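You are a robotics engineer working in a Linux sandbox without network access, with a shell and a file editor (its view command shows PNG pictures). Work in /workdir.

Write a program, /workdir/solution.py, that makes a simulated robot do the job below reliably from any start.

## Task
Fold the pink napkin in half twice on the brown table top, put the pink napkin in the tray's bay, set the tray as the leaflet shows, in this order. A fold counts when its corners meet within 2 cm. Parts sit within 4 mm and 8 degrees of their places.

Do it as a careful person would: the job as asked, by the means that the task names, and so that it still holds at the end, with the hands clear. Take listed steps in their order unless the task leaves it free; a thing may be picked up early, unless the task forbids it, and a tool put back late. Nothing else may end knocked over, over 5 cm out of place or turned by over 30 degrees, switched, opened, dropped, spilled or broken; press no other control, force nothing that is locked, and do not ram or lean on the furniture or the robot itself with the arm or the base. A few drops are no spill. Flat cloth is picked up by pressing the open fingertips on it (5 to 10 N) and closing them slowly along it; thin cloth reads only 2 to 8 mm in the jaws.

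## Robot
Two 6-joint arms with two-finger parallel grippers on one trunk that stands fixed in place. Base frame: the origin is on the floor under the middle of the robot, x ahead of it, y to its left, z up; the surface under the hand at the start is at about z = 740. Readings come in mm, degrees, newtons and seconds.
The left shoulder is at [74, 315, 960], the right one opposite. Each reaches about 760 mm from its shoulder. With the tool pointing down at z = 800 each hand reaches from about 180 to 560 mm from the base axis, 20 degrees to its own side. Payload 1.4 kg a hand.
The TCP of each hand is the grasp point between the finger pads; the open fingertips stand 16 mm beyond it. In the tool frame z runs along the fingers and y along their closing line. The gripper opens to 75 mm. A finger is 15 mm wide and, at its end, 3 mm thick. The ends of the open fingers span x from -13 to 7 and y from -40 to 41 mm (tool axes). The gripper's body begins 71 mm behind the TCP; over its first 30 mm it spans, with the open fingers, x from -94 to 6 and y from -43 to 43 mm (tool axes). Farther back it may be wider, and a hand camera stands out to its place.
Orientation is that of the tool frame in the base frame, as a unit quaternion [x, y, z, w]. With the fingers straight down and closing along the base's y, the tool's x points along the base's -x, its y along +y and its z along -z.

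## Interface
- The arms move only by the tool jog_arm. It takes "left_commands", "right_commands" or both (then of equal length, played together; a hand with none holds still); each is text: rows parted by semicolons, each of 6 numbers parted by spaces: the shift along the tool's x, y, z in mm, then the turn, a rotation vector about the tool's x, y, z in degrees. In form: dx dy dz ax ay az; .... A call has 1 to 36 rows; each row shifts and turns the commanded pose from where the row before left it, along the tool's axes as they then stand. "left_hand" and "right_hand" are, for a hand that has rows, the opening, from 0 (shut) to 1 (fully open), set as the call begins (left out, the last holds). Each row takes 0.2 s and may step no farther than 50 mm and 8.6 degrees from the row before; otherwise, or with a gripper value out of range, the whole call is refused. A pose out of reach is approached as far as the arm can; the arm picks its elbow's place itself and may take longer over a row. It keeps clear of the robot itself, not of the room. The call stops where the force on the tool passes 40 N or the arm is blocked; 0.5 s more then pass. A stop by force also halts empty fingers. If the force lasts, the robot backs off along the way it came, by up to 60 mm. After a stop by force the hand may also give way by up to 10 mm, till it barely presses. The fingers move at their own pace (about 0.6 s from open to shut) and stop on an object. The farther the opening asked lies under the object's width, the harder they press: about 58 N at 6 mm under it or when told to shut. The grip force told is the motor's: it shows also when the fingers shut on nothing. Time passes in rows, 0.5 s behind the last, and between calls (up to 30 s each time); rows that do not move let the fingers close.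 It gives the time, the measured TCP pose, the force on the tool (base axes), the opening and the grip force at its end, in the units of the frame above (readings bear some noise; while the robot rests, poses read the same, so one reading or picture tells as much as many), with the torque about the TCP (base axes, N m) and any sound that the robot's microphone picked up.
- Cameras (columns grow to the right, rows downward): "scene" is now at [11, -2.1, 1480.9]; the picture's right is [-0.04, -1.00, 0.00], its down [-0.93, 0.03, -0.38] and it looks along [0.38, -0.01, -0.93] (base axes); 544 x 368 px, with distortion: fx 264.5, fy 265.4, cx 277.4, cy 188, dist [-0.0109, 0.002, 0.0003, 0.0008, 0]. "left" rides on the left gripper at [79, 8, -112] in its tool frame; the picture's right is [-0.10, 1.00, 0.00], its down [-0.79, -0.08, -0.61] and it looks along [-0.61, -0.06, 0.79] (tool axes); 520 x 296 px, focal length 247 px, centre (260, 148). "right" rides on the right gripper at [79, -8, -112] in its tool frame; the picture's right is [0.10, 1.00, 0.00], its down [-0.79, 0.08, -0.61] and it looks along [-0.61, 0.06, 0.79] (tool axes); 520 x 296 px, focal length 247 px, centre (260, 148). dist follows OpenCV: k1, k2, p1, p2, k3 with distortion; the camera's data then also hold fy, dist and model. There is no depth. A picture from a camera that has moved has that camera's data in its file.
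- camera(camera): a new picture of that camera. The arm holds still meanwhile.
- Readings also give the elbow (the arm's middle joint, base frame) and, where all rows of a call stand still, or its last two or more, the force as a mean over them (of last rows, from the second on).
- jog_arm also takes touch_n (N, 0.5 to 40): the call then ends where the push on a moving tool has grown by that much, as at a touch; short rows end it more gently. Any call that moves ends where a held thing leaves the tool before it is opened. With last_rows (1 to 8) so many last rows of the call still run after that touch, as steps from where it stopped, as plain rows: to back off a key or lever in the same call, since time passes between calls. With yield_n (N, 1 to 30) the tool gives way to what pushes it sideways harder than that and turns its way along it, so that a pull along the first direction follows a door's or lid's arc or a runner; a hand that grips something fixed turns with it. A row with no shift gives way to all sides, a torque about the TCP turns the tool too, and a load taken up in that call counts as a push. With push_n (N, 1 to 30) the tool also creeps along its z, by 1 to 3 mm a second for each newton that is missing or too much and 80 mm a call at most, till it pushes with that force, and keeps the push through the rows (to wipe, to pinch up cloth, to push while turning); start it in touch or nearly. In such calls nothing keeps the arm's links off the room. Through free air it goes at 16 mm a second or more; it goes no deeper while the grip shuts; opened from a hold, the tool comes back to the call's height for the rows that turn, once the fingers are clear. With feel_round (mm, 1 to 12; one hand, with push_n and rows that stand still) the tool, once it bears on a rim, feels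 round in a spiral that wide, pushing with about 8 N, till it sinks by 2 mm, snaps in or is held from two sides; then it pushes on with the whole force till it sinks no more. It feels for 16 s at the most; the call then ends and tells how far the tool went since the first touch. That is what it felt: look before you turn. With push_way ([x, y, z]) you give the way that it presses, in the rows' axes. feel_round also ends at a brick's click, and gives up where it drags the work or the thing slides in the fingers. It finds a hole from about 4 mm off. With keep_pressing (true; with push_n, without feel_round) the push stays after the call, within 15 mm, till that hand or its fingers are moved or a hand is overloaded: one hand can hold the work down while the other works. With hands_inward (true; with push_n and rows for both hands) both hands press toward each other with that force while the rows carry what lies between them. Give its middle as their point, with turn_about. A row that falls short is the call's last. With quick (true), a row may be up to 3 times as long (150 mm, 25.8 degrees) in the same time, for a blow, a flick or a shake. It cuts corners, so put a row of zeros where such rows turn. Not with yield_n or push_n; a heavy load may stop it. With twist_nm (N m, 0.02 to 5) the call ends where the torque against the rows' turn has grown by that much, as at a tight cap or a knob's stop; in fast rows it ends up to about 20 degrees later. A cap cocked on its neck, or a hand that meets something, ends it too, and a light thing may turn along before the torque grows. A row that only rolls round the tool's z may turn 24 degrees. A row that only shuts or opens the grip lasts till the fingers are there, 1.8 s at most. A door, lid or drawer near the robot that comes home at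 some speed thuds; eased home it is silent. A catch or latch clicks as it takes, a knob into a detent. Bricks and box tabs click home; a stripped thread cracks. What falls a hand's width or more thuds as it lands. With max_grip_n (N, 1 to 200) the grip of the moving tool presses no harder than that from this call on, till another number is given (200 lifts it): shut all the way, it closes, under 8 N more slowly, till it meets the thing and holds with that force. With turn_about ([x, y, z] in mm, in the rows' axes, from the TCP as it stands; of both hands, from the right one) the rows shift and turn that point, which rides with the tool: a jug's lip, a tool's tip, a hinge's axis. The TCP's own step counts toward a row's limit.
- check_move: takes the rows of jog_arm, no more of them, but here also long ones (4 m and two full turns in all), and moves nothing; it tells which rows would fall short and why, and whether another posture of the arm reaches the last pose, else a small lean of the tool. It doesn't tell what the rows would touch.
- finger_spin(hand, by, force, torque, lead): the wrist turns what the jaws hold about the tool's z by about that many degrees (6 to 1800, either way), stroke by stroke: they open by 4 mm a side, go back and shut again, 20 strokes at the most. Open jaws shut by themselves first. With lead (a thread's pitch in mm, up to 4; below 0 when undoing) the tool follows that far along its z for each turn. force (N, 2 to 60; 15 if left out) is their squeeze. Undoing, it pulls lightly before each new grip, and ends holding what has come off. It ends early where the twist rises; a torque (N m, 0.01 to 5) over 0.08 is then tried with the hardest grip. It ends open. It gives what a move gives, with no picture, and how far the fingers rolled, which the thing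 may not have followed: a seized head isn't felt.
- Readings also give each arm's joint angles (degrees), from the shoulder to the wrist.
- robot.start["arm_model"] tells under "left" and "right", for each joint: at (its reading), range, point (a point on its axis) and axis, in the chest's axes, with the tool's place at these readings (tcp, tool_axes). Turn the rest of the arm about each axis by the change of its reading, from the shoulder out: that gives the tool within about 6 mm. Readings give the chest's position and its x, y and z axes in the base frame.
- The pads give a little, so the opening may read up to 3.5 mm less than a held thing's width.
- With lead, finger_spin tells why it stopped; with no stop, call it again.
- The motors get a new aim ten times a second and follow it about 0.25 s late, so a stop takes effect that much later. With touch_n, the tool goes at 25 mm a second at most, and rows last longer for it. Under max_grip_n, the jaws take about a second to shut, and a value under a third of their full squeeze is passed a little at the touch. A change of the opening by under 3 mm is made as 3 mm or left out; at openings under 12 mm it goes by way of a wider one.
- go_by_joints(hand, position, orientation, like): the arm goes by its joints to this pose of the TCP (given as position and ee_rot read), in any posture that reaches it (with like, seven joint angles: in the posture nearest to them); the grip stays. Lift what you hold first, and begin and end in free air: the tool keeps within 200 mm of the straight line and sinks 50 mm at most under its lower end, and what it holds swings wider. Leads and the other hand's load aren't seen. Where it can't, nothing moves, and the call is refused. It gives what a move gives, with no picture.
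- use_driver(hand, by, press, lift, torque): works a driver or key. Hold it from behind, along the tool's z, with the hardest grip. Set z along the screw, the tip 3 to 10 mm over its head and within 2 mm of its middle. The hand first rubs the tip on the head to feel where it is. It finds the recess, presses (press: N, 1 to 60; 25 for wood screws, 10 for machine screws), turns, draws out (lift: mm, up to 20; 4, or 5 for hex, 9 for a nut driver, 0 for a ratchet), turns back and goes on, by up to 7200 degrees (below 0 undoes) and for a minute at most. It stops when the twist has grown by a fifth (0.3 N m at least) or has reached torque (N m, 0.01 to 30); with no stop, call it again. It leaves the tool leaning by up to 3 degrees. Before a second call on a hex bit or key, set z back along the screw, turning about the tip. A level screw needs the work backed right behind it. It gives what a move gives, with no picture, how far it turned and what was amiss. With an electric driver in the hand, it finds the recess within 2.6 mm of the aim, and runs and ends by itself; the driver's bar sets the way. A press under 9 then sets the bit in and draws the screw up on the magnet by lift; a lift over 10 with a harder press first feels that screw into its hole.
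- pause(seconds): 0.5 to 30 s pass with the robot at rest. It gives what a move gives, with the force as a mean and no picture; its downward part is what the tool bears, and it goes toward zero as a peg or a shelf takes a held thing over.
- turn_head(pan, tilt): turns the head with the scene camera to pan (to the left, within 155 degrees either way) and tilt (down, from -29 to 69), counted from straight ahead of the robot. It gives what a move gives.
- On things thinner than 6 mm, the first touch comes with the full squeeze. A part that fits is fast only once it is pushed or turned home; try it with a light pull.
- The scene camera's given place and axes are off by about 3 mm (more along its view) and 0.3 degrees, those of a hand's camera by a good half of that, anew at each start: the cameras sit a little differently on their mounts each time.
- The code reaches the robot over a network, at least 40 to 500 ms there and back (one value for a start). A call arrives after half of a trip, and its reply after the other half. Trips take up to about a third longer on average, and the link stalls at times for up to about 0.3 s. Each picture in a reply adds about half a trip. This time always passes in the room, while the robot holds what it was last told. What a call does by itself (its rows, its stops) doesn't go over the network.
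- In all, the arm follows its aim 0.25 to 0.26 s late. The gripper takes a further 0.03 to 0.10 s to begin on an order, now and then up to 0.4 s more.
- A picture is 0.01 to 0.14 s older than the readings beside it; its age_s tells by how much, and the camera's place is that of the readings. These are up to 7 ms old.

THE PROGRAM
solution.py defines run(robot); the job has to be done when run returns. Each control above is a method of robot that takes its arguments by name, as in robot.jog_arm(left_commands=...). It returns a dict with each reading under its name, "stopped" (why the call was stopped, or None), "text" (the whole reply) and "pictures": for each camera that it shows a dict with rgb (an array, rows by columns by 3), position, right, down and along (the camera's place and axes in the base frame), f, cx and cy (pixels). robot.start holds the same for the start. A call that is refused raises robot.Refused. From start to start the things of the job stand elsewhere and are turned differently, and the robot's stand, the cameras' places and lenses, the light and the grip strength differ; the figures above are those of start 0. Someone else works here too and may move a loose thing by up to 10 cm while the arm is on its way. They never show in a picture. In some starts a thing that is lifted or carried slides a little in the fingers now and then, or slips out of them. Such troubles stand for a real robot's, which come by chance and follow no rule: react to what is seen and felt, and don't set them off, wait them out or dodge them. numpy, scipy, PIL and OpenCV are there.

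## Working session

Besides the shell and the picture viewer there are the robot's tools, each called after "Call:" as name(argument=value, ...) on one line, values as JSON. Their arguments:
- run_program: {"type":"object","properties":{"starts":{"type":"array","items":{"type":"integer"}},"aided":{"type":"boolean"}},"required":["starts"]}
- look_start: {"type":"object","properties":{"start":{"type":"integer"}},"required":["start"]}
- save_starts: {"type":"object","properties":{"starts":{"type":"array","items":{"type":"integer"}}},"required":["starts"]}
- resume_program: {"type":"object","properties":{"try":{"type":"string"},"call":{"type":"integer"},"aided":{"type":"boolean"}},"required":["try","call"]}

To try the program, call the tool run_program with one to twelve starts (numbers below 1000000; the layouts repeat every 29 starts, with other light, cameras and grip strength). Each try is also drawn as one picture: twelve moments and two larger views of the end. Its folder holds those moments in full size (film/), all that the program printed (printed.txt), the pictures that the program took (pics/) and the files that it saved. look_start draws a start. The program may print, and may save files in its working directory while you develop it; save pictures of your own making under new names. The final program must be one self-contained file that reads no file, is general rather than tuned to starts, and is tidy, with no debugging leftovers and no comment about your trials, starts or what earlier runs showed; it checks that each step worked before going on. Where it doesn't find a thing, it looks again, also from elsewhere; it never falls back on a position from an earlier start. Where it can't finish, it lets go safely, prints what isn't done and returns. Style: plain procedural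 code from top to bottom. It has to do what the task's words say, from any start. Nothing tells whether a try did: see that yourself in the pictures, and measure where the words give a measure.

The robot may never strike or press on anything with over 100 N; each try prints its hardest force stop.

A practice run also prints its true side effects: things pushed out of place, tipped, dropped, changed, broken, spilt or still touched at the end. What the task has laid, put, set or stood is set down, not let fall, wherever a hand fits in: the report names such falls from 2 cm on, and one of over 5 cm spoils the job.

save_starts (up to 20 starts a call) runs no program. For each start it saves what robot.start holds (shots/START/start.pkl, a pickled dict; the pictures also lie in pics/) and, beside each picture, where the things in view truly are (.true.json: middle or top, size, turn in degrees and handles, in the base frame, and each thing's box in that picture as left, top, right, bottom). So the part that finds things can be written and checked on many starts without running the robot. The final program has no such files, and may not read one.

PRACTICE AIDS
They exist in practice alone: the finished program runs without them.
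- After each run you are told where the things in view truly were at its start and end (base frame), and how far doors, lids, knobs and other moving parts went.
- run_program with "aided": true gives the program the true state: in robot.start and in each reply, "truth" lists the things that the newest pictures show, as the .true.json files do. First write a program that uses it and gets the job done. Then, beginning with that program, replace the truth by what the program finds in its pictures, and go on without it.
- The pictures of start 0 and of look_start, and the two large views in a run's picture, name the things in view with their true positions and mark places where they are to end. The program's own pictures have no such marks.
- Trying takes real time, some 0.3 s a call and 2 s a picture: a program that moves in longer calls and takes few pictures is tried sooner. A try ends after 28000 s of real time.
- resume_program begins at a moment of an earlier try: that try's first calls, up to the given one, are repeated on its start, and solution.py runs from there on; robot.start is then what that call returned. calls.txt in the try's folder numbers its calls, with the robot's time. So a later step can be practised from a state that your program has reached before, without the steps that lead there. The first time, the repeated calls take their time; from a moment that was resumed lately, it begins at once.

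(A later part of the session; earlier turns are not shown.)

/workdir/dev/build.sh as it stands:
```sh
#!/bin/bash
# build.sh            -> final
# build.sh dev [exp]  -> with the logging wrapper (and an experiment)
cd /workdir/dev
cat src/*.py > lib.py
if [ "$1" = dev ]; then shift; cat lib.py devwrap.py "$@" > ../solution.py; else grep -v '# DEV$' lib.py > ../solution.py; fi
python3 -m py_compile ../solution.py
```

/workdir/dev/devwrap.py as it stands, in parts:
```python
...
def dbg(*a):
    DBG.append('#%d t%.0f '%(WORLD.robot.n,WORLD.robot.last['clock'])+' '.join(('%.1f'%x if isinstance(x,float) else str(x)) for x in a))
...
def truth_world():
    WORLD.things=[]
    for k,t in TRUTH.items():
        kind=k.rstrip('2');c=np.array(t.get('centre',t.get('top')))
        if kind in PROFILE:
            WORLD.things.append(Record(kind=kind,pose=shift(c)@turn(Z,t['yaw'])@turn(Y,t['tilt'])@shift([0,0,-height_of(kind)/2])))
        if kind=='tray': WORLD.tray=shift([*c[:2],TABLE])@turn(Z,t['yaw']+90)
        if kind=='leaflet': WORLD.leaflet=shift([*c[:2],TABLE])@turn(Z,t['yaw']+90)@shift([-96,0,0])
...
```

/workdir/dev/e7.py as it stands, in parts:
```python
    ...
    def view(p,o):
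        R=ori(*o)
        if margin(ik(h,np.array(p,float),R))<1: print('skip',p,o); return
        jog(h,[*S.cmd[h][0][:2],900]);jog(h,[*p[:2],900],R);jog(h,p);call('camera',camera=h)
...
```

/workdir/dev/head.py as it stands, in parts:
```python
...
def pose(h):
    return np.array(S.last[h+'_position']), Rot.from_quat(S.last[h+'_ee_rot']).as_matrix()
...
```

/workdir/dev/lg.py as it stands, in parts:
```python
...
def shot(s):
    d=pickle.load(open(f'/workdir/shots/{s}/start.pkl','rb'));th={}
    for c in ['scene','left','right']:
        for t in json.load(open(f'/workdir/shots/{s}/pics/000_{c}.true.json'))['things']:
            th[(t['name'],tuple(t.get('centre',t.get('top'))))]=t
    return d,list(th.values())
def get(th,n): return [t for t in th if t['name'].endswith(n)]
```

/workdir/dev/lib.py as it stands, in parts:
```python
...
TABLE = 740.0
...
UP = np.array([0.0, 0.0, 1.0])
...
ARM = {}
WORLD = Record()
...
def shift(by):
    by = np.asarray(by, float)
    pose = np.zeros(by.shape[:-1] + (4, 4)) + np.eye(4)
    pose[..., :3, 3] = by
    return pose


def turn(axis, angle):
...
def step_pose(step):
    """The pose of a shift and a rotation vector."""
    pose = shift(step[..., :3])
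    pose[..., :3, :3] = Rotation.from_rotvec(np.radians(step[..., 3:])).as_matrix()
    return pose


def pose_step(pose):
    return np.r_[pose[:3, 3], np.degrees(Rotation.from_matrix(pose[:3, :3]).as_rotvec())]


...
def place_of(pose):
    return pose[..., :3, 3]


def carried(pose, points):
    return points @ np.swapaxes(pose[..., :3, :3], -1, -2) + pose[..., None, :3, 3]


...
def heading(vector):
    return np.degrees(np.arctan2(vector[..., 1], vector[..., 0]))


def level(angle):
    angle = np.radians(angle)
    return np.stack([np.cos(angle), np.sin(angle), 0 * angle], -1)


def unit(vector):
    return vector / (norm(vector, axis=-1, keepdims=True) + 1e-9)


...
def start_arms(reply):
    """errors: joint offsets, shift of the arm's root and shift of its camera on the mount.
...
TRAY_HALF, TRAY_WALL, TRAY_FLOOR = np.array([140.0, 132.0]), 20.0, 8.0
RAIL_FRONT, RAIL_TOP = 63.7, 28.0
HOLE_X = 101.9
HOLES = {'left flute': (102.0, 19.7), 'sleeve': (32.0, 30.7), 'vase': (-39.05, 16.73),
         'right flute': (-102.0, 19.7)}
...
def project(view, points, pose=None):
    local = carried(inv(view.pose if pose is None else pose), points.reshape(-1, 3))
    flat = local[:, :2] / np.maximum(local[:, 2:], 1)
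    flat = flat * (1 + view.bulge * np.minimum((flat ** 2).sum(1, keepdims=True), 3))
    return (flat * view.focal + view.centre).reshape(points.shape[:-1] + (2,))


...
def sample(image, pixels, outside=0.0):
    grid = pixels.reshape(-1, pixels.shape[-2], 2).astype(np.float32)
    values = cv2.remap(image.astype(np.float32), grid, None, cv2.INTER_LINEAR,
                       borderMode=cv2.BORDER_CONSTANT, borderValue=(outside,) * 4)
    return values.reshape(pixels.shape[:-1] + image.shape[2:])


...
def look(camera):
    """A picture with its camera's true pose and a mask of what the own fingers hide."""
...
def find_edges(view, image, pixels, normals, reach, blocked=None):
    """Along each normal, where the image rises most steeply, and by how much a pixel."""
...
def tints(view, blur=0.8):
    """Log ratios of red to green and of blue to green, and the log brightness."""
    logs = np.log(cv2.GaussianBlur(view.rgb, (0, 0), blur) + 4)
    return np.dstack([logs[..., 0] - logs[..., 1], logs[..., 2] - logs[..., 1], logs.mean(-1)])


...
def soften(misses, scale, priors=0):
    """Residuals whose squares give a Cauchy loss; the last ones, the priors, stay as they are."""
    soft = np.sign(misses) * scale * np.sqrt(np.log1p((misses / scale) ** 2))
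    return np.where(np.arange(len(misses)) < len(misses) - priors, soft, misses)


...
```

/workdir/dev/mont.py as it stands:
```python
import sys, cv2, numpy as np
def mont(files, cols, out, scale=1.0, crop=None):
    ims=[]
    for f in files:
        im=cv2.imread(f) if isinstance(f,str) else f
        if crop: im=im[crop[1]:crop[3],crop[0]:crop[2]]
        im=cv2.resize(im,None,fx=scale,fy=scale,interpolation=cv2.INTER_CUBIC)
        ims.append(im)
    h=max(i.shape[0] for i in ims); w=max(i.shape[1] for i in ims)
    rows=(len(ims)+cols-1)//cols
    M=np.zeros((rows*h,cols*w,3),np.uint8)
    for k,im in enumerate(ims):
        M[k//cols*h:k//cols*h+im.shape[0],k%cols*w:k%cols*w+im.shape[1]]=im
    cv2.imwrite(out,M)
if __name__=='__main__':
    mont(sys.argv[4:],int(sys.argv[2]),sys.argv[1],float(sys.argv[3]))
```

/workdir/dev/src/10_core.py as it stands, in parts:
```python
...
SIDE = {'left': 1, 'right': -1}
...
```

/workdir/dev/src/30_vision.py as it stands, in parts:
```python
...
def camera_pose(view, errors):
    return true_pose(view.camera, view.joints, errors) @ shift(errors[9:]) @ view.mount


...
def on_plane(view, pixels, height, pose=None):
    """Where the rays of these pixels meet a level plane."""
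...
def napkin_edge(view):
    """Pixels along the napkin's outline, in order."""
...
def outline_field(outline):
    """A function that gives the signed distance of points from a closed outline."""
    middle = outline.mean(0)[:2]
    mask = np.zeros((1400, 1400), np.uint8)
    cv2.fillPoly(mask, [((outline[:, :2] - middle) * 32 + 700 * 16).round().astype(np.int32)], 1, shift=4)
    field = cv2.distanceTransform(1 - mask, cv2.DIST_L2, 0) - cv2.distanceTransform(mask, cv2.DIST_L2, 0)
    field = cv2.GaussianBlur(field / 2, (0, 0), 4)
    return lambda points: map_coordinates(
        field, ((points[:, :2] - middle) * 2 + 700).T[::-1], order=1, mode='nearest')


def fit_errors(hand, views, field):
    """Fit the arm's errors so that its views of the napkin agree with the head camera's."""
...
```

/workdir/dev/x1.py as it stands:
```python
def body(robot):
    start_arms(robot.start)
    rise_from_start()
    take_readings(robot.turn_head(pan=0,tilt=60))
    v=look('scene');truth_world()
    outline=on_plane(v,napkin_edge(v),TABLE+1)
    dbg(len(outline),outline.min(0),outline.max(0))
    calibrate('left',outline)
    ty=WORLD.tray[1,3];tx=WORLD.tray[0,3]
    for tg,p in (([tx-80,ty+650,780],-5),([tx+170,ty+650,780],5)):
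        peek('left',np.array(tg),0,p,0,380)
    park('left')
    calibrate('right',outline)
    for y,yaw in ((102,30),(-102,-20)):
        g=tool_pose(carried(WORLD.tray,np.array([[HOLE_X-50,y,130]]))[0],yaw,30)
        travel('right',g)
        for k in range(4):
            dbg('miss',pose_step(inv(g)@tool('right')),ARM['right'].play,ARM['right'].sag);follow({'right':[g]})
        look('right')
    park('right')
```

Call:
run_program(starts=[4,19], aided=true)

```text
start 4: the program ran to its end; ended at 8 s after 5 calls; force stops 0; side effects: none; picture: runs/011_start4/film.png
truly, at the start (base frame, mm): pink napkin middle [555.0, -9.0, 740.0], its own corners [[397.0, 166.0, 741.0], [383.0, -157.0, 741.0], [704.0, -176.0, 743.0], [719.0, 146.0, 741.0]], 100% lying open; brown table top top [690.0, 0.0, 740.0], turned -90.0 degrees; tray's bay top [465.0, -325.0, 748.0], turned -90.0 degrees; toasting flute middle [582.0, 306.0, 799.0], turned -46.0 degrees; copper bottle sleeve middle [384.0, 266.0, 762.0], turned -86.0 degrees; slim vase middle [430.0, 343.0, 782.0], turned -8.0 degrees; toasting flute middle [553.0, 214.0, 799.0], turned 30.0 degrees; small sparkling wine bottle middle [503.0, 307.0, 832.0], turned -79.0 degrees; silk rose middle [736.0, 367.0, 749.0], turned -60.0 degrees; rose block middle [510.0, 385.0, 761.0], turned -90.0 degrees; oak toast tray middle [500.0, -325.0, 754.0], turned -90.0 degrees
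truly, at the end (base frame, mm): pink napkin middle [555.0, -9.0, 740.0], its own corners [[397.0, 166.0, 741.0], [383.0, -157.0, 741.0], [704.0, -176.0, 743.0], [719.0, 146.0, 741.0]], 100% lying open; brown table top top [690.0, 0.0, 740.0], turned -90.0 degrees; tray's bay top [465.0, -325.0, 748.0], turned -90.0 degrees; toasting flute middle [582.0, 306.0, 799.0], turned -46.0 degrees; copper bottle sleeve middle [384.0, 266.0, 762.0], turned -86.0 degrees; slim vase middle [430.0, 343.0, 782.0], turned -8.0 degrees; toasting flute middle [553.0, 214.0, 799.0], turned 30.0 degrees; small sparkling wine bottle middle [503.0, 307.0, 832.0], turned -79.0 degrees; silk rose middle [736.0, 367.0, 749.0], turned -60.0 degrees; rose block middle [510.0, 385.0, 761.0], turned -90.0 degrees; oak toast tray middle [500.0, -325.0, 754.0], turned -90.0 degrees
tion.py", line 639, in run
    try: (globals().get('body') or _run)(WORLD.robot)
         ~~~~~~~~~~~~~~~~~~~~~~~~~~~~~~~^^^^^^^^^^^^^
  File "solution.py", line 650, in body
    calibrate('left',outline)
    ~~~~~~~~~^^^^^^^^^^^^^^^^
  File "solution.py", line 583, in calibrate
    view = peek(hand, middle, *side)
  File "solution.py", line 572, in peek
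    usable = (clearance(hand, poses) > room) & (leeway(hand, poses) > 7)
              ~~~~~~~~~^^^^^^^^^^^^^
  File "solution.py", line 355, in clearance
    gaps = [points[..., 2] - TABLE + table, gap_to_fittings(points) + fittings]
                                            ~~~~~~~~~~~~~~~^^^^^^^^
  File "solution.py", line 335, in gap_to_fittings
    gap_to_box(WORLD.leaflet @ turn(Y, 36), [0, -215, -20], [200, 215, 335], points),
               ^^^^^^^^^^^^^
AttributeError: 'types.SimpleNamespace' object has no attribute 'leaflet'

start 19: the program ran to its end; ended at 8 s after 5 calls; force stops 0; side effects: none; picture: runs/011_start19/film.png
truly, at the start (base frame, mm): pink napkin middle [399.0, -110.0, 740.0], its own corners [[238.0, 63.0, 741.0], [229.0, -260.0, 741.0], [551.0, -275.0, 742.0], [561.0, 47.0, 741.0]], 100% lying open; brown table top top [590.0, -100.0, 740.0], turned -90.0 degrees; tray's bay top [365.0, -425.0, 748.0], turned -90.0 degrees; toasting flute middle [309.0, 113.0, 799.0], turned 35.0 degrees; copper bottle sleeve middle [695.0, 143.0, 762.0], turned -71.0 degrees; slim vase middle [494.0, 233.0, 782.0], turned 52.0 degrees; toasting flute middle [458.0, 368.0, 799.0], turned -93.0 degrees; small sparkling wine bottle middle [363.0, 192.0, 832.0], turned 88.0 degrees; silk rose middle [379.0, 351.0, 750.0], turned 76.0 degrees; rose block middle [388.0, 309.0, 761.0], turned -87.0 degrees; oak toast tray middle [400.0, -425.0, 754.0], turned -90.0 degrees
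truly, at the end (base frame, mm): pink napkin middle [399.0, -110.0, 740.0], its own corners [[238.0, 63.0, 741.0], [229.0, -260.0, 741.0], [551.0, -275.0, 742.0], [561.0, 47.0, 741.0]], 100% lying open; brown table top top [590.0, -100.0, 740.0], turned -90.0 degrees; tray's bay top [365.0, -425.0, 748.0], turned -90.0 degrees; toasting flute middle [309.0, 113.0, 799.0], turned 35.0 degrees; copper bottle sleeve middle [695.0, 143.0, 762.0], turned -71.0 degrees; slim vase middle [494.0, 233.0, 782.0], turned 52.0 degrees; toasting flute middle [458.0, 368.0, 799.0], turned -93.0 degrees; small sparkling wine bottle middle [363.0, 192.0, 832.0], turned 88.0 degrees; silk rose middle [379.0, 351.0, 750.0], turned 76.0 degrees; oak toast tray middle [400.0, -425.0, 754.0], turned -90.0 degrees; rose block middle [388.0, 309.0, 761.0], turned -87.0 degrees
tion.py", line 639, in run
    try: (globals().get('body') or _run)(WORLD.robot)
         ~~~~~~~~~~~~~~~~~~~~~~~~~~~~~~~^^^^^^^^^^^^^
  File "solution.py", line 650, in body
    calibrate('left',outline)
    ~~~~~~~~~^^^^^^^^^^^^^^^^
  File "solution.py", line 583, in calibrate
    view = peek(hand, middle, *side)
  File "solution.py", line 572, in peek
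    usable = (clearance(hand, poses) > room) & (leeway(hand, poses) > 7)
              ~~~~~~~~~^^^^^^^^^^^^^
  File "solution.py", line 355, in clearance
    gaps = [points[..., 2] - TABLE + table, gap_to_fittings(points) + fittings]
                                            ~~~~~~~~~~~~~~~^^^^^^^^
  File "solution.py", line 335, in gap_to_fittings
    gap_to_box(WORLD.leaflet @ turn(Y, 36), [0, -215, -20], [200, 215, 335], points),
               ^^^^^^^^^^^^^
AttributeError: 'types.SimpleNamespace' object has no attribute 'leaflet'
```

```bash
cd /workdir && python3 dev/mont.py /tmp/m.png 1 2.2 runs/011_start{4,19}/pics/005_scene.png; cat runs/011_start4/dbg.txt
```

```text
#5 t7 376 [ 379.8 -182.3  741. ] [724.  162.2 741. ][ WARN:0@0.029] global loadsave.cpp:275 findDecoder imread_('runs/011_start4/pics/005_scene.png'): can't open/read file: check file path/integrity
Traceback (most recent call last):
  File "/workdir/dev/mont.py", line 16, in <module>
    mont(sys.argv[4:],int(sys.argv[2]),sys.argv[1],float(sys.argv[3]))
    ~~~~^^^^^^^^^^^^^^^^^^^^^^^^^^^^^^^^^^^^^^^^^^^^^^^^^^^^^^^^^^^^^^
  File "/workdir/dev/mont.py", line 7, in mont
    im=cv2.resize(im,None,fx=scale,fy=scale,interpolation=cv2.INTER_CUBIC)
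cv2.error: OpenCV(4.12.0) /io/opencv/modules/imgproc/src/resize.cpp:4208: error: (-215:Assertion failed) !ssize.empty() in function 'resize'
```

View /tmp/m.png

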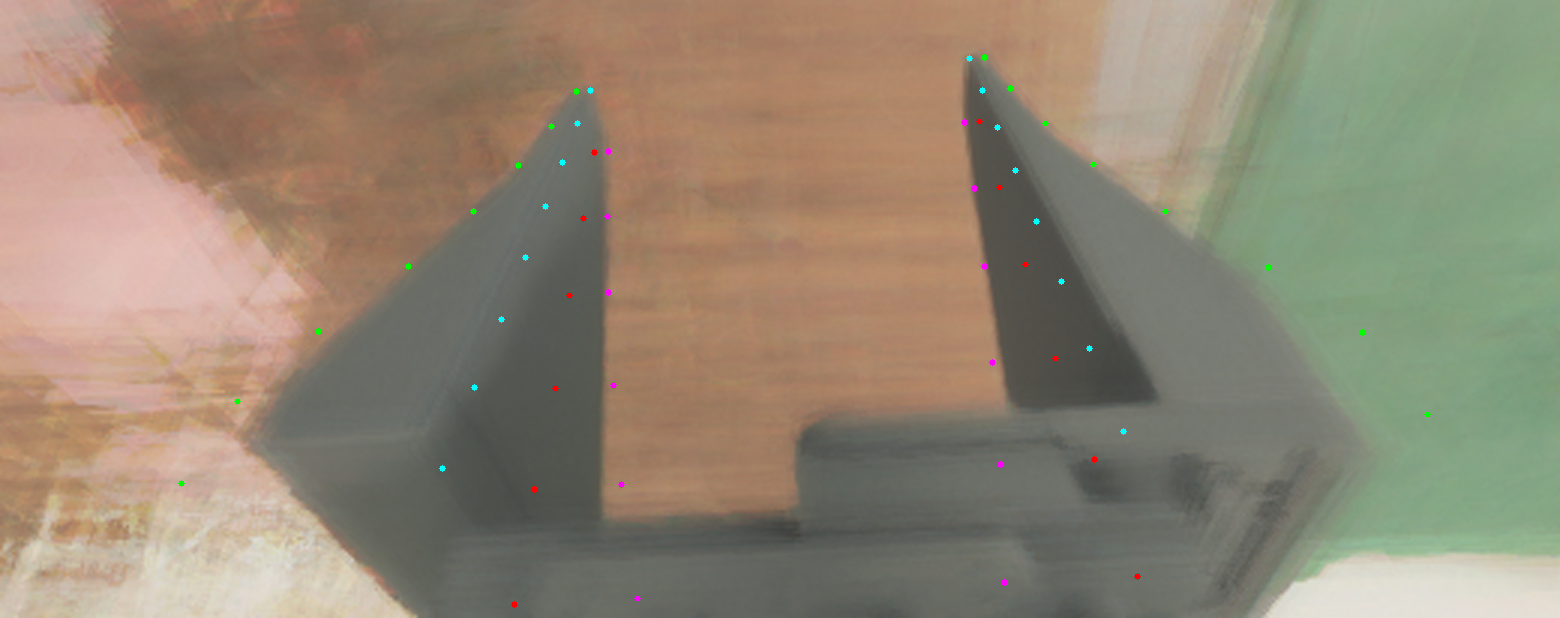

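```bash
cd /workdir && ls runs/011_start4/pics; python3 dev/mont.py /tmp/m.png 2 1.6 $(ls runs/011_start{4,19}/pics/*_scene.png | grep -v 000)
```

```text
000_left.json
000_left.png
000_right.json
000_right.png
000_scene.json
000_scene.png
006_scene.json
006_scene.png
```

View /tmp/m.png

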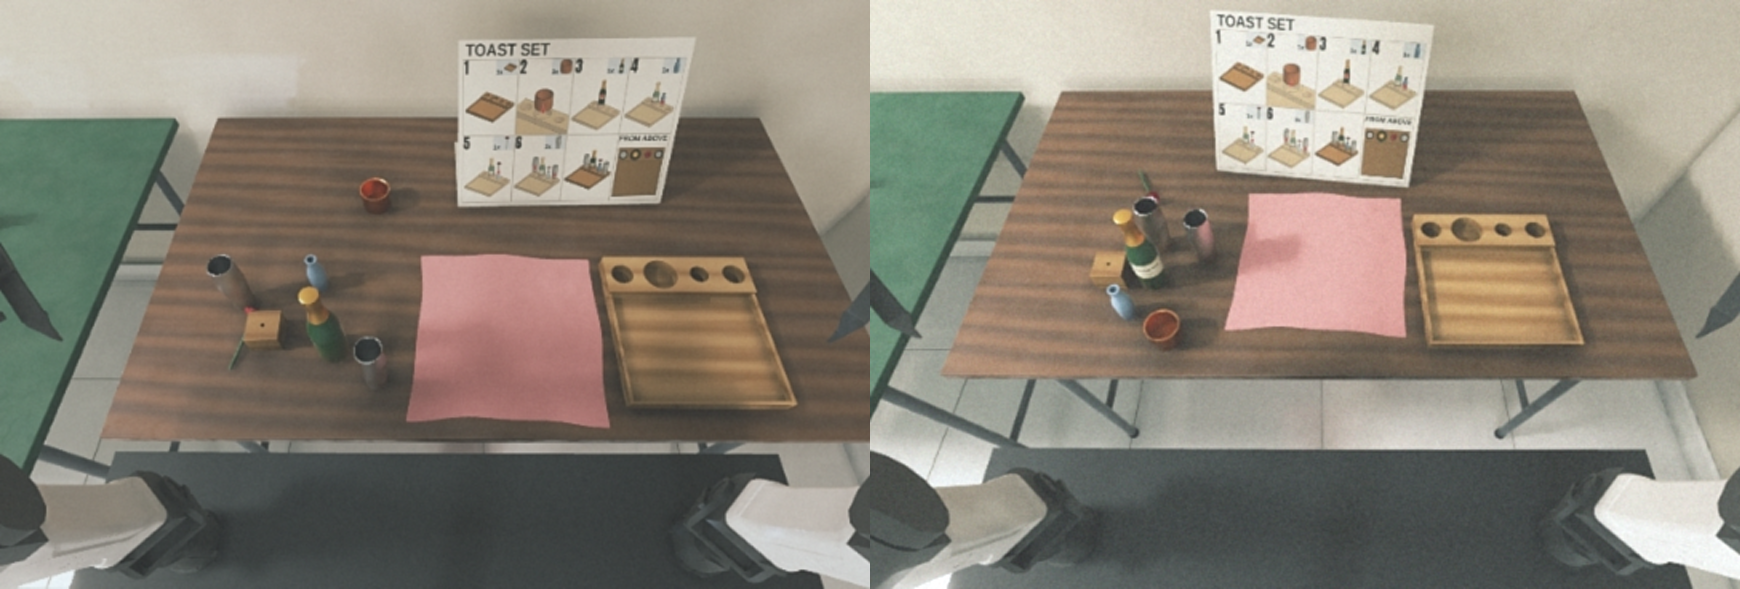

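```bash
cd /workdir/dev && cat > src/34_find.py <<'E'

# ---------------------------------------------------------------- table, leaflet and tray

def cells(low, high, size):
    """The middles of a grid on the table, indexed by x and y."""
    x, y = np.meshgrid(*(np.arange(a, b + 0.01, size) for a, b in zip(low, high)), indexing='ij')
    return np.dstack([x, y, np.full_like(x, TABLE)])


def match_shape(view, image, height, shape, yaws):
    """The level pose at which the image is highest within a shape and lowest around it."""
    grid, patch = cells((100, -750), (1100, 850), 4), cells((-280, -280), (280, 280), 4)
    photo = sample(image, project(view, grid + height * UP), float(np.median(image)))
    found = []
    for yaw in yaws:
        inside, outside = shape(*np.moveaxis(carried(turn(Z, -yaw), patch)[..., :2], -1, 0))
        score = cv2.filter2D(photo, -1, inside / inside.sum() - outside / outside.sum())
        found.append((score.max(), yaw, grid.reshape(-1, 3)[score.argmax()]))
    score, yaw, point = max(found, key=lambda entry: entry[0])
    return shift(point) @ turn(Z, yaw), score


def leaflet_shape(x, y):
    """The white foot of the leaflet, whose frame lies in the middle of its front edge."""
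    inside = (x > 0) & (x < 70) & (abs(y) < 205) & ((x < 20) | (abs(y) > 170))
    return inside, ((x < 0) & (x > -20) & (abs(y) < 210)) | ((x > 0) & (x < 70) & (abs(abs(y) - 255) < 25))


def tray_shape(x, y):
    beyond = np.maximum(abs(x) - TRAY_HALF[0], abs(y) - TRAY_HALF[1])
    hole = np.any([np.hypot(x - HOLE_X, y - at) < radius for at, radius in HOLES.values()], 0)
    return (beyond < 0) & ((beyond > -30) | (x > RAIL_FRONT)) & ~hole, ((beyond > 8) & (beyond < 32)) | hole


def rail_edges():
    """Points on the edges of the rail's top in the tray's frame, and the way into the wood."""
    around, across, along = level(np.arange(0, 360, 7.5)), np.linspace(-125, 125, 50), np.linspace(70, 135, 16)
    edges = [([HOLE_X, at, 0] + radius * around, around) for at, radius in HOLES.values()]
    edges += [(np.c_[0 * across + x, across, 0 * across], [way, 0, 0])
              for x, way in ((RAIL_FRONT, 1), (TRAY_HALF[0], -1))]
    edges += [(np.c_[along, 0 * along + side * TRAY_HALF[1], 0 * along], [0, -side, 0]) for side in (1, -1)]
    return (np.vstack([points for points, _ in edges]) + RAIL_TOP * UP,
            np.vstack([np.broadcast_to(way, points.shape) for points, way in edges]))


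def picture_normals(view, points, ways, tangents):
    """Unit vectors in the picture across an edge, toward the side that ways points to."""
    pixels = project(view, points)
    across = unit(project(view, points + 0.3 * tangents) - pixels)[..., ::-1] * [1, -1]
    return across * np.sign((across * (project(view, points + 0.3 * ways) - pixels)).sum(-1, keepdims=True))


def fit_tray(view, pose, blocked=None):
    """Refine the tray's pose by the edges of its rail. Also gives how many edge points agree."""
    points, ways = rail_edges()
    image = cv2.GaussianBlur(100 * np.log(view.rgb[..., :2].mean(-1) + 10), (0, 0), 0.7)
    spread, change = np.array([8, 8, 3, 0.7, 0.7, 3]), np.zeros(6)
    pivot = shift([HOLE_X, 0, RAIL_TOP])
    scale = view.focal[0] / norm(place_of(pose @ pivot) - place_of(view.pose))

    def moved(step):
        return pose @ pivot @ step_pose(step) @ inv(pivot)

    for reach in np.maximum(np.array([10, 7, 4, 2.5, 1.5]) * scale, 1.5):
        now = moved(change)
        spots, inward = carried(now, points), ways @ now[:3, :3].T
        normals = picture_normals(view, spots, inward, np.cross(inward, UP))
        found, steep = find_edges(view, image, project(view, spots), normals, reach, blocked)
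        good = steep > 2.5

        def misses(step):
            return ((project(view, carried(moved(step), points)) - found) * normals).sum(1)[good]

        change = least_squares(lambda step: soften(np.r_[misses(step), step / spread], reach / 5, 6), change).x
    return moved(change), int((abs(misses(change)) < 0.6).sum())


def levelled(pose):
    return shift([*place_of(pose)[:2], TABLE]) @ turn(Z, heading(pose[:3, 0]))


def find_fittings(view):
    """Table, leaflet and tray in a picture of the head camera."""
    red, blue, bright = np.moveaxis(tints(view), -1, 0)
    grid = cells((100, -900), (1100, 900), 4)
    warm = sample(red, project(view, grid)) > 0.6 * np.median(red[80:180, 140:400])
    xs = grid[warm[:, 150:300].mean(1) > 0.3, 0, 0]
    ys = grid[0, warm[(grid[:, 0, 0] > xs[0] + 20) & (grid[:, 0, 0] < xs[0] + 500)].mean(0) > 0.6, 1]
    WORLD.table = np.array([[xs[0], ys[0]], [xs[-1], ys[-1]]])
    WORLD.leaflet, white = match_shape(view, bright - 2 * red, 0, leaflet_shape, range(-24, 25, 3))
    tray, oak = match_shape(view, 0.3 * bright - blue - red, 24, tray_shape, range(-24, 25, 3))
    tray, agree = fit_tray(view, tray)
    WORLD.tray = levelled(tray)
    dbg('fittings', WORLD.table.ravel(), 'leaf', pose_step(WORLD.leaflet)[[0, 1, 5]], '%.2f' % white, 'tray', pose_step(WORLD.tray)[[0, 1, 5]], '%.2f' % oak, agree)  # DEV
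    return agree > 100

E
./build.sh dev; cat > off.py <<'E'
import sys; sys.path.insert(0,'/workdir/dev')
import lib as L, numpy as np, pickle, cv2, json, copy, time
from lib import *
from mont import mont
from lg import shot, get
np.set_printoptions(precision=1,suppress=True,linewidth=170)
L.dbg=lambda *a: print(*[('%.1f'%x if isinstance(x,float) else x) for x in a])
class One:
    def __init__(s,r): s.r=r
    def camera(s,camera): return s.r
def load(run): return pickle.load(open(f'/workdir/runs/{run}/log.pkl','rb'))
def views(run,cam=None):
    o=[]
    for i,(name,kw,r,arm) in enumerate(load(run)):
        if name=='camera' and (cam is None or kw['camera']==cam):
            ARM.update(arm);WORLD.robot=One(r);v=look(kw['camera']);v.n=i;v.truth=r.get('truth');v.arm=arm;o.append(v)
    return o
def shotview(s,cam='scene'):
    d,th=shot(s);start_arms(d);WORLD.robot=One(d);return look(cam),th
def bgr(v,k=1): return cv2.resize(v.rgb[...,::-1].astype(np.uint8),None,fx=k,fy=k,interpolation=cv2.INTER_CUBIC)
def dots(im,px,k=1,c=(0,255,0),r=1):
    for p in np.reshape(px,(-1,2)):
        if abs(p).max()<5000: cv2.circle(im,tuple(((p+.5)*k-.5).round().astype(int).tolist()),r,c,-1)
    return im
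E
python3 - <<'E'
from off import *
for r in ('011_start4','011_start19'): find_fittings(views(r)[0])
for s in range(0,29,2):
    v,th=shotview(s);print(s,get(th,'tray')[0]['centre'][:2],end=' ');find_fittings(v)
for s in (1,3,25,27):
    v,th=shotview(s);print(s,get(th,'leaflet')[0]['centre'][:2],end=' ');find_fittings(v)
E
```

```text
fittings [ 312. -652.  872.  640.] leaf [760.  -2.  -6.] 0.74 tray [ 499.6 -330.8   -0.2] 0.20 287
fittings [ 208. -748. 1004.  544.] leaf [ 684. -238.    0.] 0.74 tray [ 394.1 -427.8   -0.9] 0.18 302
0 [400.0, -225.0] fittings [ 212. -364.  976.  740.] leaf [ 572. -306.  -24.] 0.65 tray [621.  850.6   0.6] 0.12 35
2 [450.0, -375.0] fittings [ 264. -484.  852.  596.] leaf [760. -66.  -9.] 0.55 tray [744.  814.2  -2.2] 0.13 16
4 [500.0, -325.0] fittings [ 196. -448. 1100.  644.] leaf [764.  22.  -6.] 0.61 tray [666.  849.8  -0.3] 0.17 17
6 [500.0, -275.0] fittings [ 196. -900. 1100.  708.] leaf [ 504. -330.  -24.] 0.52 tray [703.8 797.5   0.7] 0.12 21
8 [500.0, -325.0] fittings [ 196. -460. 1100.  632.] leaf [ 624. -442.  -24.] 0.57 tray [706.7 849.7   0.2] 0.19 17
10 [450.0, -425.0] fittings [ 188. -712. 1100.  556.] leaf [ 724. -114.  -12.] 0.57 tray [821.4 754.8 -14.5] 0.14 12
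12 [500.0, -375.0] fittings [ 308. -556. 1076.  600.] leaf [ 608. -750.    0.] 0.59 tray [796.  813.8  -2.5] 0.10 16
14 [500.0, -425.0] fittings [ 192. -600. 1100.  548.] leaf [780. -78.  -9.] 0.74 tray [716.2 638.2 -24.2] 0.11 43
16 [500.0, -325.0] fittings [ 308. -408. 1100.  580.] leaf [ 444. -750.    0.] 0.56 tray [ 770.5 -410.9  -23. ] 0.09 46
18 [500.0, -325.0] fittings [ 304. -368. 1100.  652.] leaf [ 624. -390.  -24.] 0.57 tray [679.8 854.5  -0.8] 0.17 27
20 [450.0, -275.0] fittings [ 192. -900. 1064.  700.] leaf [ 496. -342.  -24.] 0.55 tray [739.5 800.1   0.2] 0.13 35
22 [500.0, -225.0] fittings [ 188. -404. 1100.  860.] leaf [ 336. -750.    0.] 0.53 tray [1100.  850.    6.] 0.11 0
24 [450.0, -375.0] fittings [ 256. -552. 1100.  600.] leaf [ 636. -750.    0.] 0.62 tray [ 452.6 -376.9    0.1] 0.13 194
26 [400.0, -375.0] fittings [ 192. -628. 1100.  604.] leaf [ 680. -750.    0.] 0.59 tray [ 397.6 -371.8   -0.5] 0.14 179
28 [500.0, -275.0] fittings [ 196. -900. 1100.  680.] leaf [ 624. -390.  -24.] 0.56 tray [ 790.5 -347.3  -22.7] 0.09 59
1 [654.0, 77.0] fittings [ 192. -900. 1100.  652.] leaf [ 536. -338.  -24.] 0.58 tray [147.6 841.1   1.8] 0.17 20
3 [696.0, 17.0] fittings [ 192. -900.  980.  708.] leaf [ 524. -338.  -24.] 0.52 tray [686.5 794.2  -4.7] 0.11 16
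25 [740.0, -175.0] fittings [ 208. -480.  972.  652.] leaf [ 488. -750.    0.] 0.59 tray [716.  856.6   0.2] 0.17 16
27 [651.0, -187.0] fittings [ 192. -496. 1100.  608.] leaf [ 468. -750.    0.] 0.55 tray [712.  825.7  -2.3] 0.13 16
```

```bash
cd /workdir/dev && python3 - <<'E'
p='src/34_find.py';s=open(p).read()
a=s.index("    grid = cells((100, -900)");b=s.index("    tray, agree = fit_tray")
s=s[:a]+'''    grid = cells((150, -400), (450, 400), 4)
    warmth = np.median(np.minimum(sample(red, project(view, grid)), 0.25), 1)
    WORLD.table_front = grid[2 + (warmth[4:] - warmth[:-4]).argmax(), 0, 0]
    WORLD.leaflet, white = match_shape(view, bright - 2 * abs(red), 0, leaflet_shape, range(-24, 25, 3))
    yellow = np.maximum(red / 2 - blue, np.median((red / 2 - blue)[80:180, 140:400]))
    tray, oak = match_shape(view, yellow + 0.1 * bright, 24, tray_shape, range(-24, 25, 3))
'''+s[b:]
s=s.replace("WORLD.table.ravel()","WORLD.table_front")
s=s.replace("""        found.append((score.max(), yaw, grid.reshape(-1, 3)[score.argmax()]))""","""        score = score[40:-40, 40:-100]
        found.append((score.max(), yaw, grid[40:-40, 40:-100].reshape(-1, 3)[score.argmax()]))""")
s=s.replace("cells((100, -750), (1100, 850), 4)","cells((100, -750), (1060, 750), 4)")
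open(p,'w').write(s)
s=open('x1.py').read().replace("v=look('scene');truth_world()","v=look('scene');truth_world();find_fittings(v)");open('x1.py','w').write(s)
E
./build.sh dev x1.py; python3 - <<'E'
from off import *
for r in ('011_start4','011_start19'): find_fittings(views(r)[0])
for s in (24,26,10,14):
    v,th=shotview(s);print(s,get(th,'tray')[0]['centre'][:2],end=' ');find_fittings(v)
E
```

```text
fittings 306.0 leaf [760.  -2.  -6.] 0.74 tray [ 499.4 -330.8   -0.2] 0.21 288
fittings 182.0 leaf [ 684. -238.    0.] 0.74 tray [ 394.1 -427.8   -0.9] 0.18 302
24 [450.0, -375.0] fittings 258.0 leaf [756. -70.  -3.] 0.61 tray [ 452.3 -377.     0.2] 0.18 192
26 [400.0, -375.0] fittings 210.0 leaf [ 696. -162.   -9.] 0.56 tray [ 397.4 -371.4   -0.6] 0.19 178
10 [450.0, -425.0] fittings 258.0 leaf [ 724. -114.  -12.] 0.58 tray [ 447.6 -423.6   -0.3] 0.12 124
14 [500.0, -425.0] fittings 306.0 leaf [780. -78.  -9.] 0.74 tray [ 494.  -420.4    0.1] 0.16 153
```

Call:
run_program(starts=[4,19], aided=true)

```text
start 4: the program ran to its end; ended at 94 s after 53 calls; force stops 0; side effects: none; picture: runs/012_start4/film.png
truly, at the start (base frame, mm): pink napkin middle [555.0, -9.0, 740.0], its own corners [[397.0, 166.0, 741.0], [383.0, -157.0, 741.0], [704.0, -176.0, 743.0], [719.0, 146.0, 741.0]], 100% lying open; brown table top top [690.0, 0.0, 740.0], turned -90.0 degrees; tray's bay top [465.0, -325.0, 748.0], turned -90.0 degrees; toasting flute middle [582.0, 306.0, 799.0], turned -46.0 degrees; copper bottle sleeve middle [384.0, 266.0, 762.0], turned -86.0 degrees; slim vase middle [430.0, 343.0, 782.0], turned -8.0 degrees; toasting flute middle [553.0, 214.0, 799.0], turned 30.0 degrees; small sparkling wine bottle middle [503.0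, 307.0, 832.0], turned -79.0 degrees; silk rose middle [736.0, 367.0, 749.0], turned -60.0 degrees; rose block middle [510.0, 385.0, 761.0], turned -90.0 degrees; oak toast tray middle [500.0, -325.0, 754.0], turned -90.0 degrees
truly, at the end (base frame, mm): pink napkin middle [555.0, -9.0, 740.0], its own corners [[397.0, 166.0, 741.0], [383.0, -157.0, 741.0], [704.0, -176.0, 743.0], [719.0, 146.0, 741.0]], 100% lying open; brown table top top [690.0, 0.0, 740.0], turned -90.0 degrees; tray's bay top [465.0, -325.0, 748.0], turned -90.0 degrees; toasting flute middle [582.0, 306.0, 799.0], turned -46.0 degrees; copper bottle sleeve middle [384.0, 266.0, 762.0], turned -86.0 degrees; slim vase middle [430.0, 343.0, 782.0], turned -8.0 degrees; toasting flute middle [553.0, 214.0, 799.0], turned 30.0 degrees; small sparkling wine bottle middle [503.0, 307.0, 832.0], turned -79.0 degrees; silk rose middle [736.0, 367.0, 749.0], turned -60.0 degrees; rose block middle [510.0, 385.0, 761.0], turned -90.0 degrees; oak toast tray middle [500.0, -325.0, 754.0], turned -90.0 degrees

start 19: the program ran to its end; ended at 111 s after 53 calls; force stops 0; side effects: none; picture: runs/012_start19/film.png
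truly, at the start (base frame, mm): pink napkin middle [399.0, -110.0, 740.0], its own corners [[238.0, 63.0, 741.0], [229.0, -260.0, 741.0], [551.0, -275.0, 742.0], [561.0, 47.0, 741.0]], 100% lying open; brown table top top [590.0, -100.0, 740.0], turned -90.0 degrees; tray's bay top [365.0, -425.0, 748.0], turned -90.0 degrees; toasting flute middle [309.0, 113.0, 799.0], turned 35.0 degrees; copper bottle sleeve middle [695.0, 143.0, 762.0], turned -71.0 degrees; slim vase middle [494.0, 233.0, 782.0], turned 52.0 degrees; toasting flute middle [458.0, 368.0, 799.0], turned -93.0 degrees; small sparkling wine bottle middle [363.0, 192.0, 832.0], turned 88.0 degrees; silk rose middle [379.0, 351.0, 750.0], turned 76.0 degrees; rose block middle [388.0, 309.0, 761.0], turned -87.0 degrees; oak toast tray middle [400.0, -425.0, 754.0], turned -90.0 degrees
truly, at the end (base frame, mm): pink napkin middle [399.0, -110.0, 740.0], its own corners [[238.0, 63.0, 741.0], [229.0, -260.0, 741.0], [551.0, -275.0, 742.0], [561.0, 47.0, 741.0]], 100% lying open; brown table top top [590.0, -100.0, 740.0], turned -90.0 degrees; tray's bay top [365.0, -425.0, 748.0], turned -90.0 degrees; toasting flute middle [309.0, 113.0, 799.0], turned 35.0 degrees; copper bottle sleeve middle [695.0, 143.0, 762.0], turned -71.0 degrees; slim vase middle [494.0, 233.0, 782.0], turned 52.0 degrees; toasting flute middle [458.0, 368.0, 799.0], turned -93.0 degrees; small sparkling wine bottle middle [363.0, 192.0, 832.0], turned 88.0 degrees; silk rose middle [379.0, 351.0, 750.0], turned 76.0 degrees; oak toast tray middle [400.0, -425.0, 754.0], turned -90.0 degrees; rose block middle [388.0, 309.0, 761.0], turned -87.0 degrees
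```

```bash
cd /workdir; cat runs/012_start{4,19}/dbg.txt; cd dev; python3 - <<'E'
from off import *
ims=[]
for v in views('012_start19')[1:]:
    im=bgr(v);e=napkin_edge(v);dots(im,e,r=0);ims.append(im)
mont(ims,4,'/tmp/m.png',.9)
E
```

```text
#5 t7 fittings 306.0 leaf [760.  -2.  -6.] 0.74 tray [ 498.  -329.9   -0.1] 0.21 258
#5 t7 376 [ 380.7 -183.1  741. ] [721.2 162.  741. ]
#19 t34 cal left 7 [ 0.8 -0.  -0.7 -1.   0.7  0.  -0.5 -0.  -1.2 -0.1 -0.8  0.3] miss 1.64
#39 t72 cal right 7 [-1.  -0.   0.9  1.8 -0.2 -2.7  0.9 -0.1 -0.2 -0.1 -0.2  0.2] miss 1.01
#40 t78 miss [-0.7  0.4 -2.   0.1 -0.3 -0. ] [0.3 1.  0.5 0.5 0.6 0.5] [ 0.1  0.1 -0.5  0.3 -0.3 -0.2]
#41 t79 miss [ 1.1  1.7  0.7 -0.6  0.3 -0.3] [0.3 1.  0.5 0.5 0.5 0.5] [ 0.  -0.  -0.4 -0.1  0.   0.1]
#42 t80 miss [-1.4 -0.7 -0.5  0.  -0.3  0.4] [0.3 1.  0.5 0.4 0.5 0.4] [ 0.1 -0.  -0.3  0.   0.2 -0.2]
#43 t81 miss [ 2.1  1.9  1.8 -0.1  0.4 -0.3] [0.2 0.9 0.4 0.4 0.5 0.4] [-0.  -0.1 -0.5  0.   0.1 -0. ]
#46 t85 miss [-2.9 -0.7 -1.2  0.1 -1.  -0. ] [0.2 1.  0.5 0.5 0.4 0.4] [ 0.   0.3 -1.   0.7  0.  -0. ]
#47 t86 miss [-1.6 -0.1 -0.3  0.2  0.1  0. ] [0.2 1.  0.4 0.4 0.5 0.4] [ 0.   0.  -0.4  0.2 -0.1 -0.1]
#48 t87 miss [-2.3 -0.   0.   0.1 -0.2 -0.2] [0.2 1.  0.5 0.4 0.5 0.3] [-0.  -0.1  0.   0.1 -0.2  0. ]
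#49 t88 miss [ 3.1 -0.5  0.2 -0.1  0.3  0.4] [0.2 0.9 0.4 0.3 0.5 0.3] [ 0.1  0.1 -0.6  0.3 -0.1 -0.2]
#5 t7 fittings 182.0 leaf [ 684. -238.    0.] 0.74 tray [ 393.9 -427.8   -0.9] 0.18 301
#5 t7 437 [ 222.6 -279.8  741. ] [559.9  61.9 741. ]
#19 t40 cal left 7 [-0.7  0.3  0.5  1.8 -0.7 -4.9  0.4 -0.8 -0.1 -3.1  4.2 -0.1] miss 1.14
#39 t86 cal right 7 [-0.6 -0.   1.   1.5 -0.2 -1.7  0.7 -0.3 -0.1 -3.1 -1.2 -0.1] miss 0.95
#40 t93 miss [-0.   1.4  0.   0.  -0.  -0.2] [0.2 0.7 0.6 0.4 0.4 0.4] [-0.  -0.  -0.2 -0.   0.   0.1]
#41 t94 miss [-0.6  1.1 -0.3  0.  -0.  -0.2] [0.3 0.7 0.6 0.4 0.4 0.4] [-0.2  0.2 -0.3  0.  -0.1  0. ]
#42 t95 miss [ 0.4 -0.1  0.5 -0.3 -0.   0. ] [0.3 0.7 0.6 0.3 0.3 0.4] [-0.1 -0.  -0.2 -0.1  0.2  0.2]
#43 t97 miss [ 0.2 -0.7  0.2  0.1  0.1  0.3] [0.3 0.7 0.6 0.3 0.3 0.3] [ 0.  -0.1 -0.1 -0.1  0.1 -0. ]
#46 t101 miss [-0.6 -0.3 -1.1  0.3 -0.3  0. ] [0.3 0.7 0.6 0.3 0.3 0.3] [-0.1  0.2 -0.6  0.6 -0.2 -0.1]
#47 t102 miss [-1.3 -1.  -0.2 -0.1 -0.2 -0.1] [0.2 0.7 0.6 0.3 0.3 0.3] [-0.   0.2 -0.4  0.5 -0.   0.1]
#48 t104 miss [-1.2  1.  -0.4  0.  -0.   0.2] [0.2 0.7 0.6 0.4 0.2 0.2] [-0.1  0.1 -0.2  0.4 -0.1 -0.2]
#49 t105 miss [-0.1 -1.1 -0.3  0.1  0.1  0.3] [0.2 0.7 0.7 0.4 0.2 0.2] [-0.   0.1 -0.   0.2 -0.2 -0.3]
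```

View /tmp/m.png

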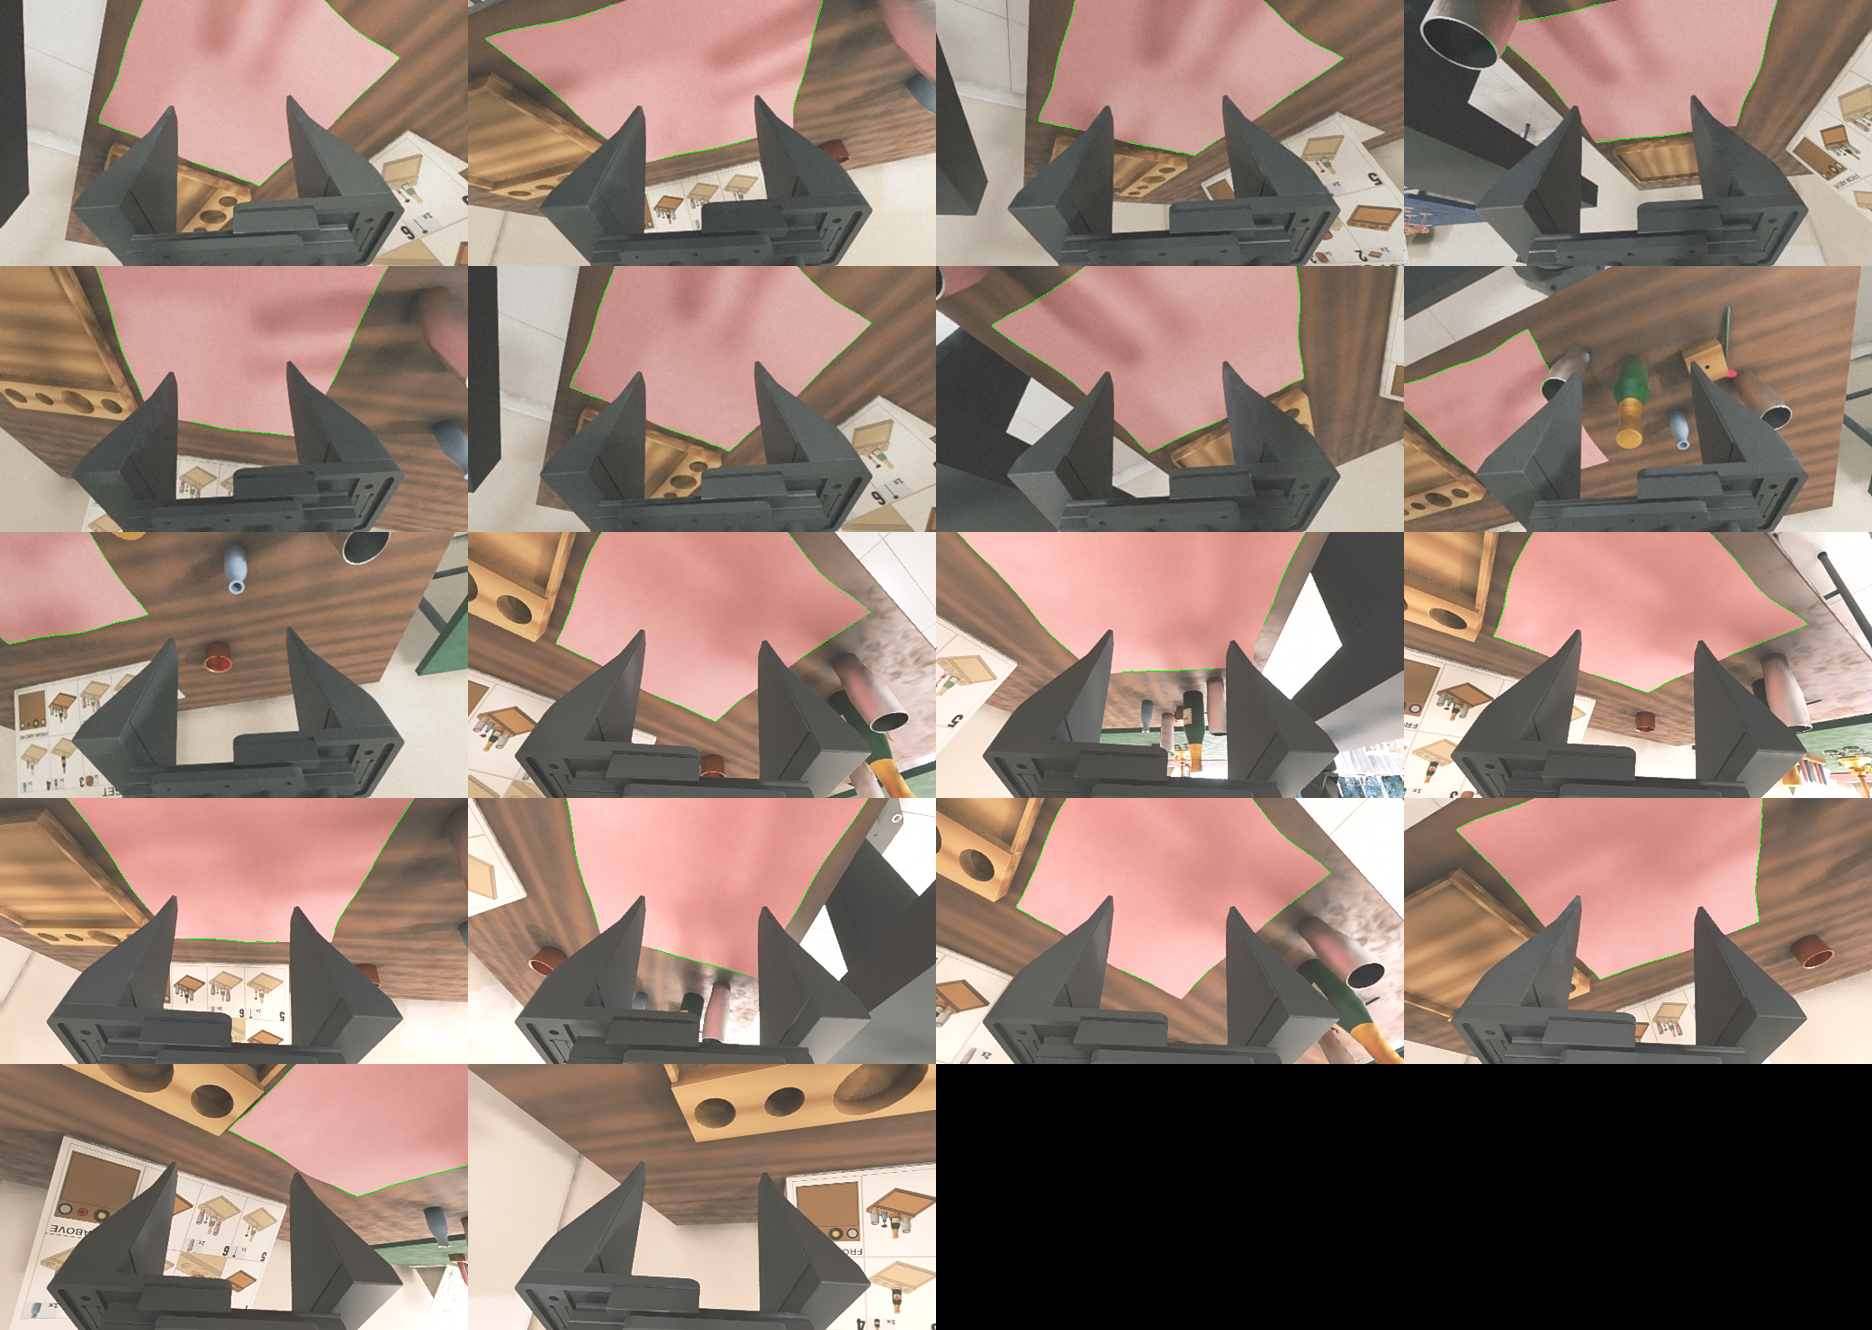

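```bash
cd /workdir/dev && sed -i 's/field = cv2.GaussianBlur(field \/ 2, (0, 0), 4)/field = cv2.GaussianBlur(field.astype(float) \/ 2, (0, 0), 4)/' src/30_vision.py && ./build.sh dev x1.py && cat > t_cal.py <<'E'
from off import *
for run in sys.argv[1:]:
    V=views(run);sc=V[0];find_fittings(sc)
    outline=on_plane(sc,napkin_edge(sc),741);field=outline_field(outline)
    for h in SIDE:
        vs=[v for v in V if v.camera==h];cal=[v for v in vs if not v.arm[h].errors.any()]
        for v in cal: v.edge=napkin_edge(v)[::3]
        ARM[h].errors=np.zeros(12);t=time.time();e,miss=fit_errors(h,cal,field);print(h,e,'miss %.2f  %.1fs'%(miss,time.time()-t))
        for v in vs:
            v.pose=camera_pose(v,e);T,n=fit_tray(v,WORLD.tray)
            if n>130: print('   ',n,pose_step(inv(WORLD.tray@shift([102,0,28]))@T@shift([102,0,28])))
E
python3 t_cal.py 012_start4 012_start19
```

```text
fittings 306.0 leaf [760.  -2.  -6.] 0.74 tray [ 498.  -329.9   -0.1] 0.21 258
left [  0.2  -0.6   0.6  -2.7   1.   -0.4 -12.4  -3.5  -0.3  -1.2  -0.2   2.6] miss 0.95  1.0s
    154 [ 1.1  2.3 -1.2 -0.1  0.3 -0.3]
    277 [ 0.9 -0.8 -2.4 -0.   0.2 -0.2]
    152 [ 1.3  1.3 -2.6 -0.   0.1 -0.1]
right [ -0.1  -0.4  -0.2   3.4  -0.3  -1.9   9.   -6.3 -10.6  -2.7   0.4   2.4] miss 0.84  0.9s
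    273 [ 1.6 -0.1 -3.6  0.3  0.2 -0.1]
    200 [ 3.6 -4.3 -5.4 -0.1  0.2 -0. ]
fittings 182.0 leaf [ 684. -238.    0.] 0.74 tray [ 393.9 -427.8   -0.9] 0.18 301
left [-1.5  0.6  0.2  2.3 -0.6 -5.6 -2.7 -9.  -1.2 -4.4  4.   0.1] miss 0.86  0.8s
    150 [ 0.7  3.4 -1.8  0.1  0.1  0.7]
    261 [ 1.9  2.5 -2.1 -0.1  0.1  0.6]
    269 [ 0.7  1.2 -2.7 -0.2  0.3  0.6]
right [-0.1 -0.6  1.7  1.6 -0.2 -1.3  7.7 -0.4 -3.7 -5.2 -0.7  0.8] miss 0.77  0.8s
    190 [ 0.9  2.2 -2.2  0.3  0.4  1. ]
    205 [ 1.5  1.2  0.1 -0.4  0.2  1.1]
```

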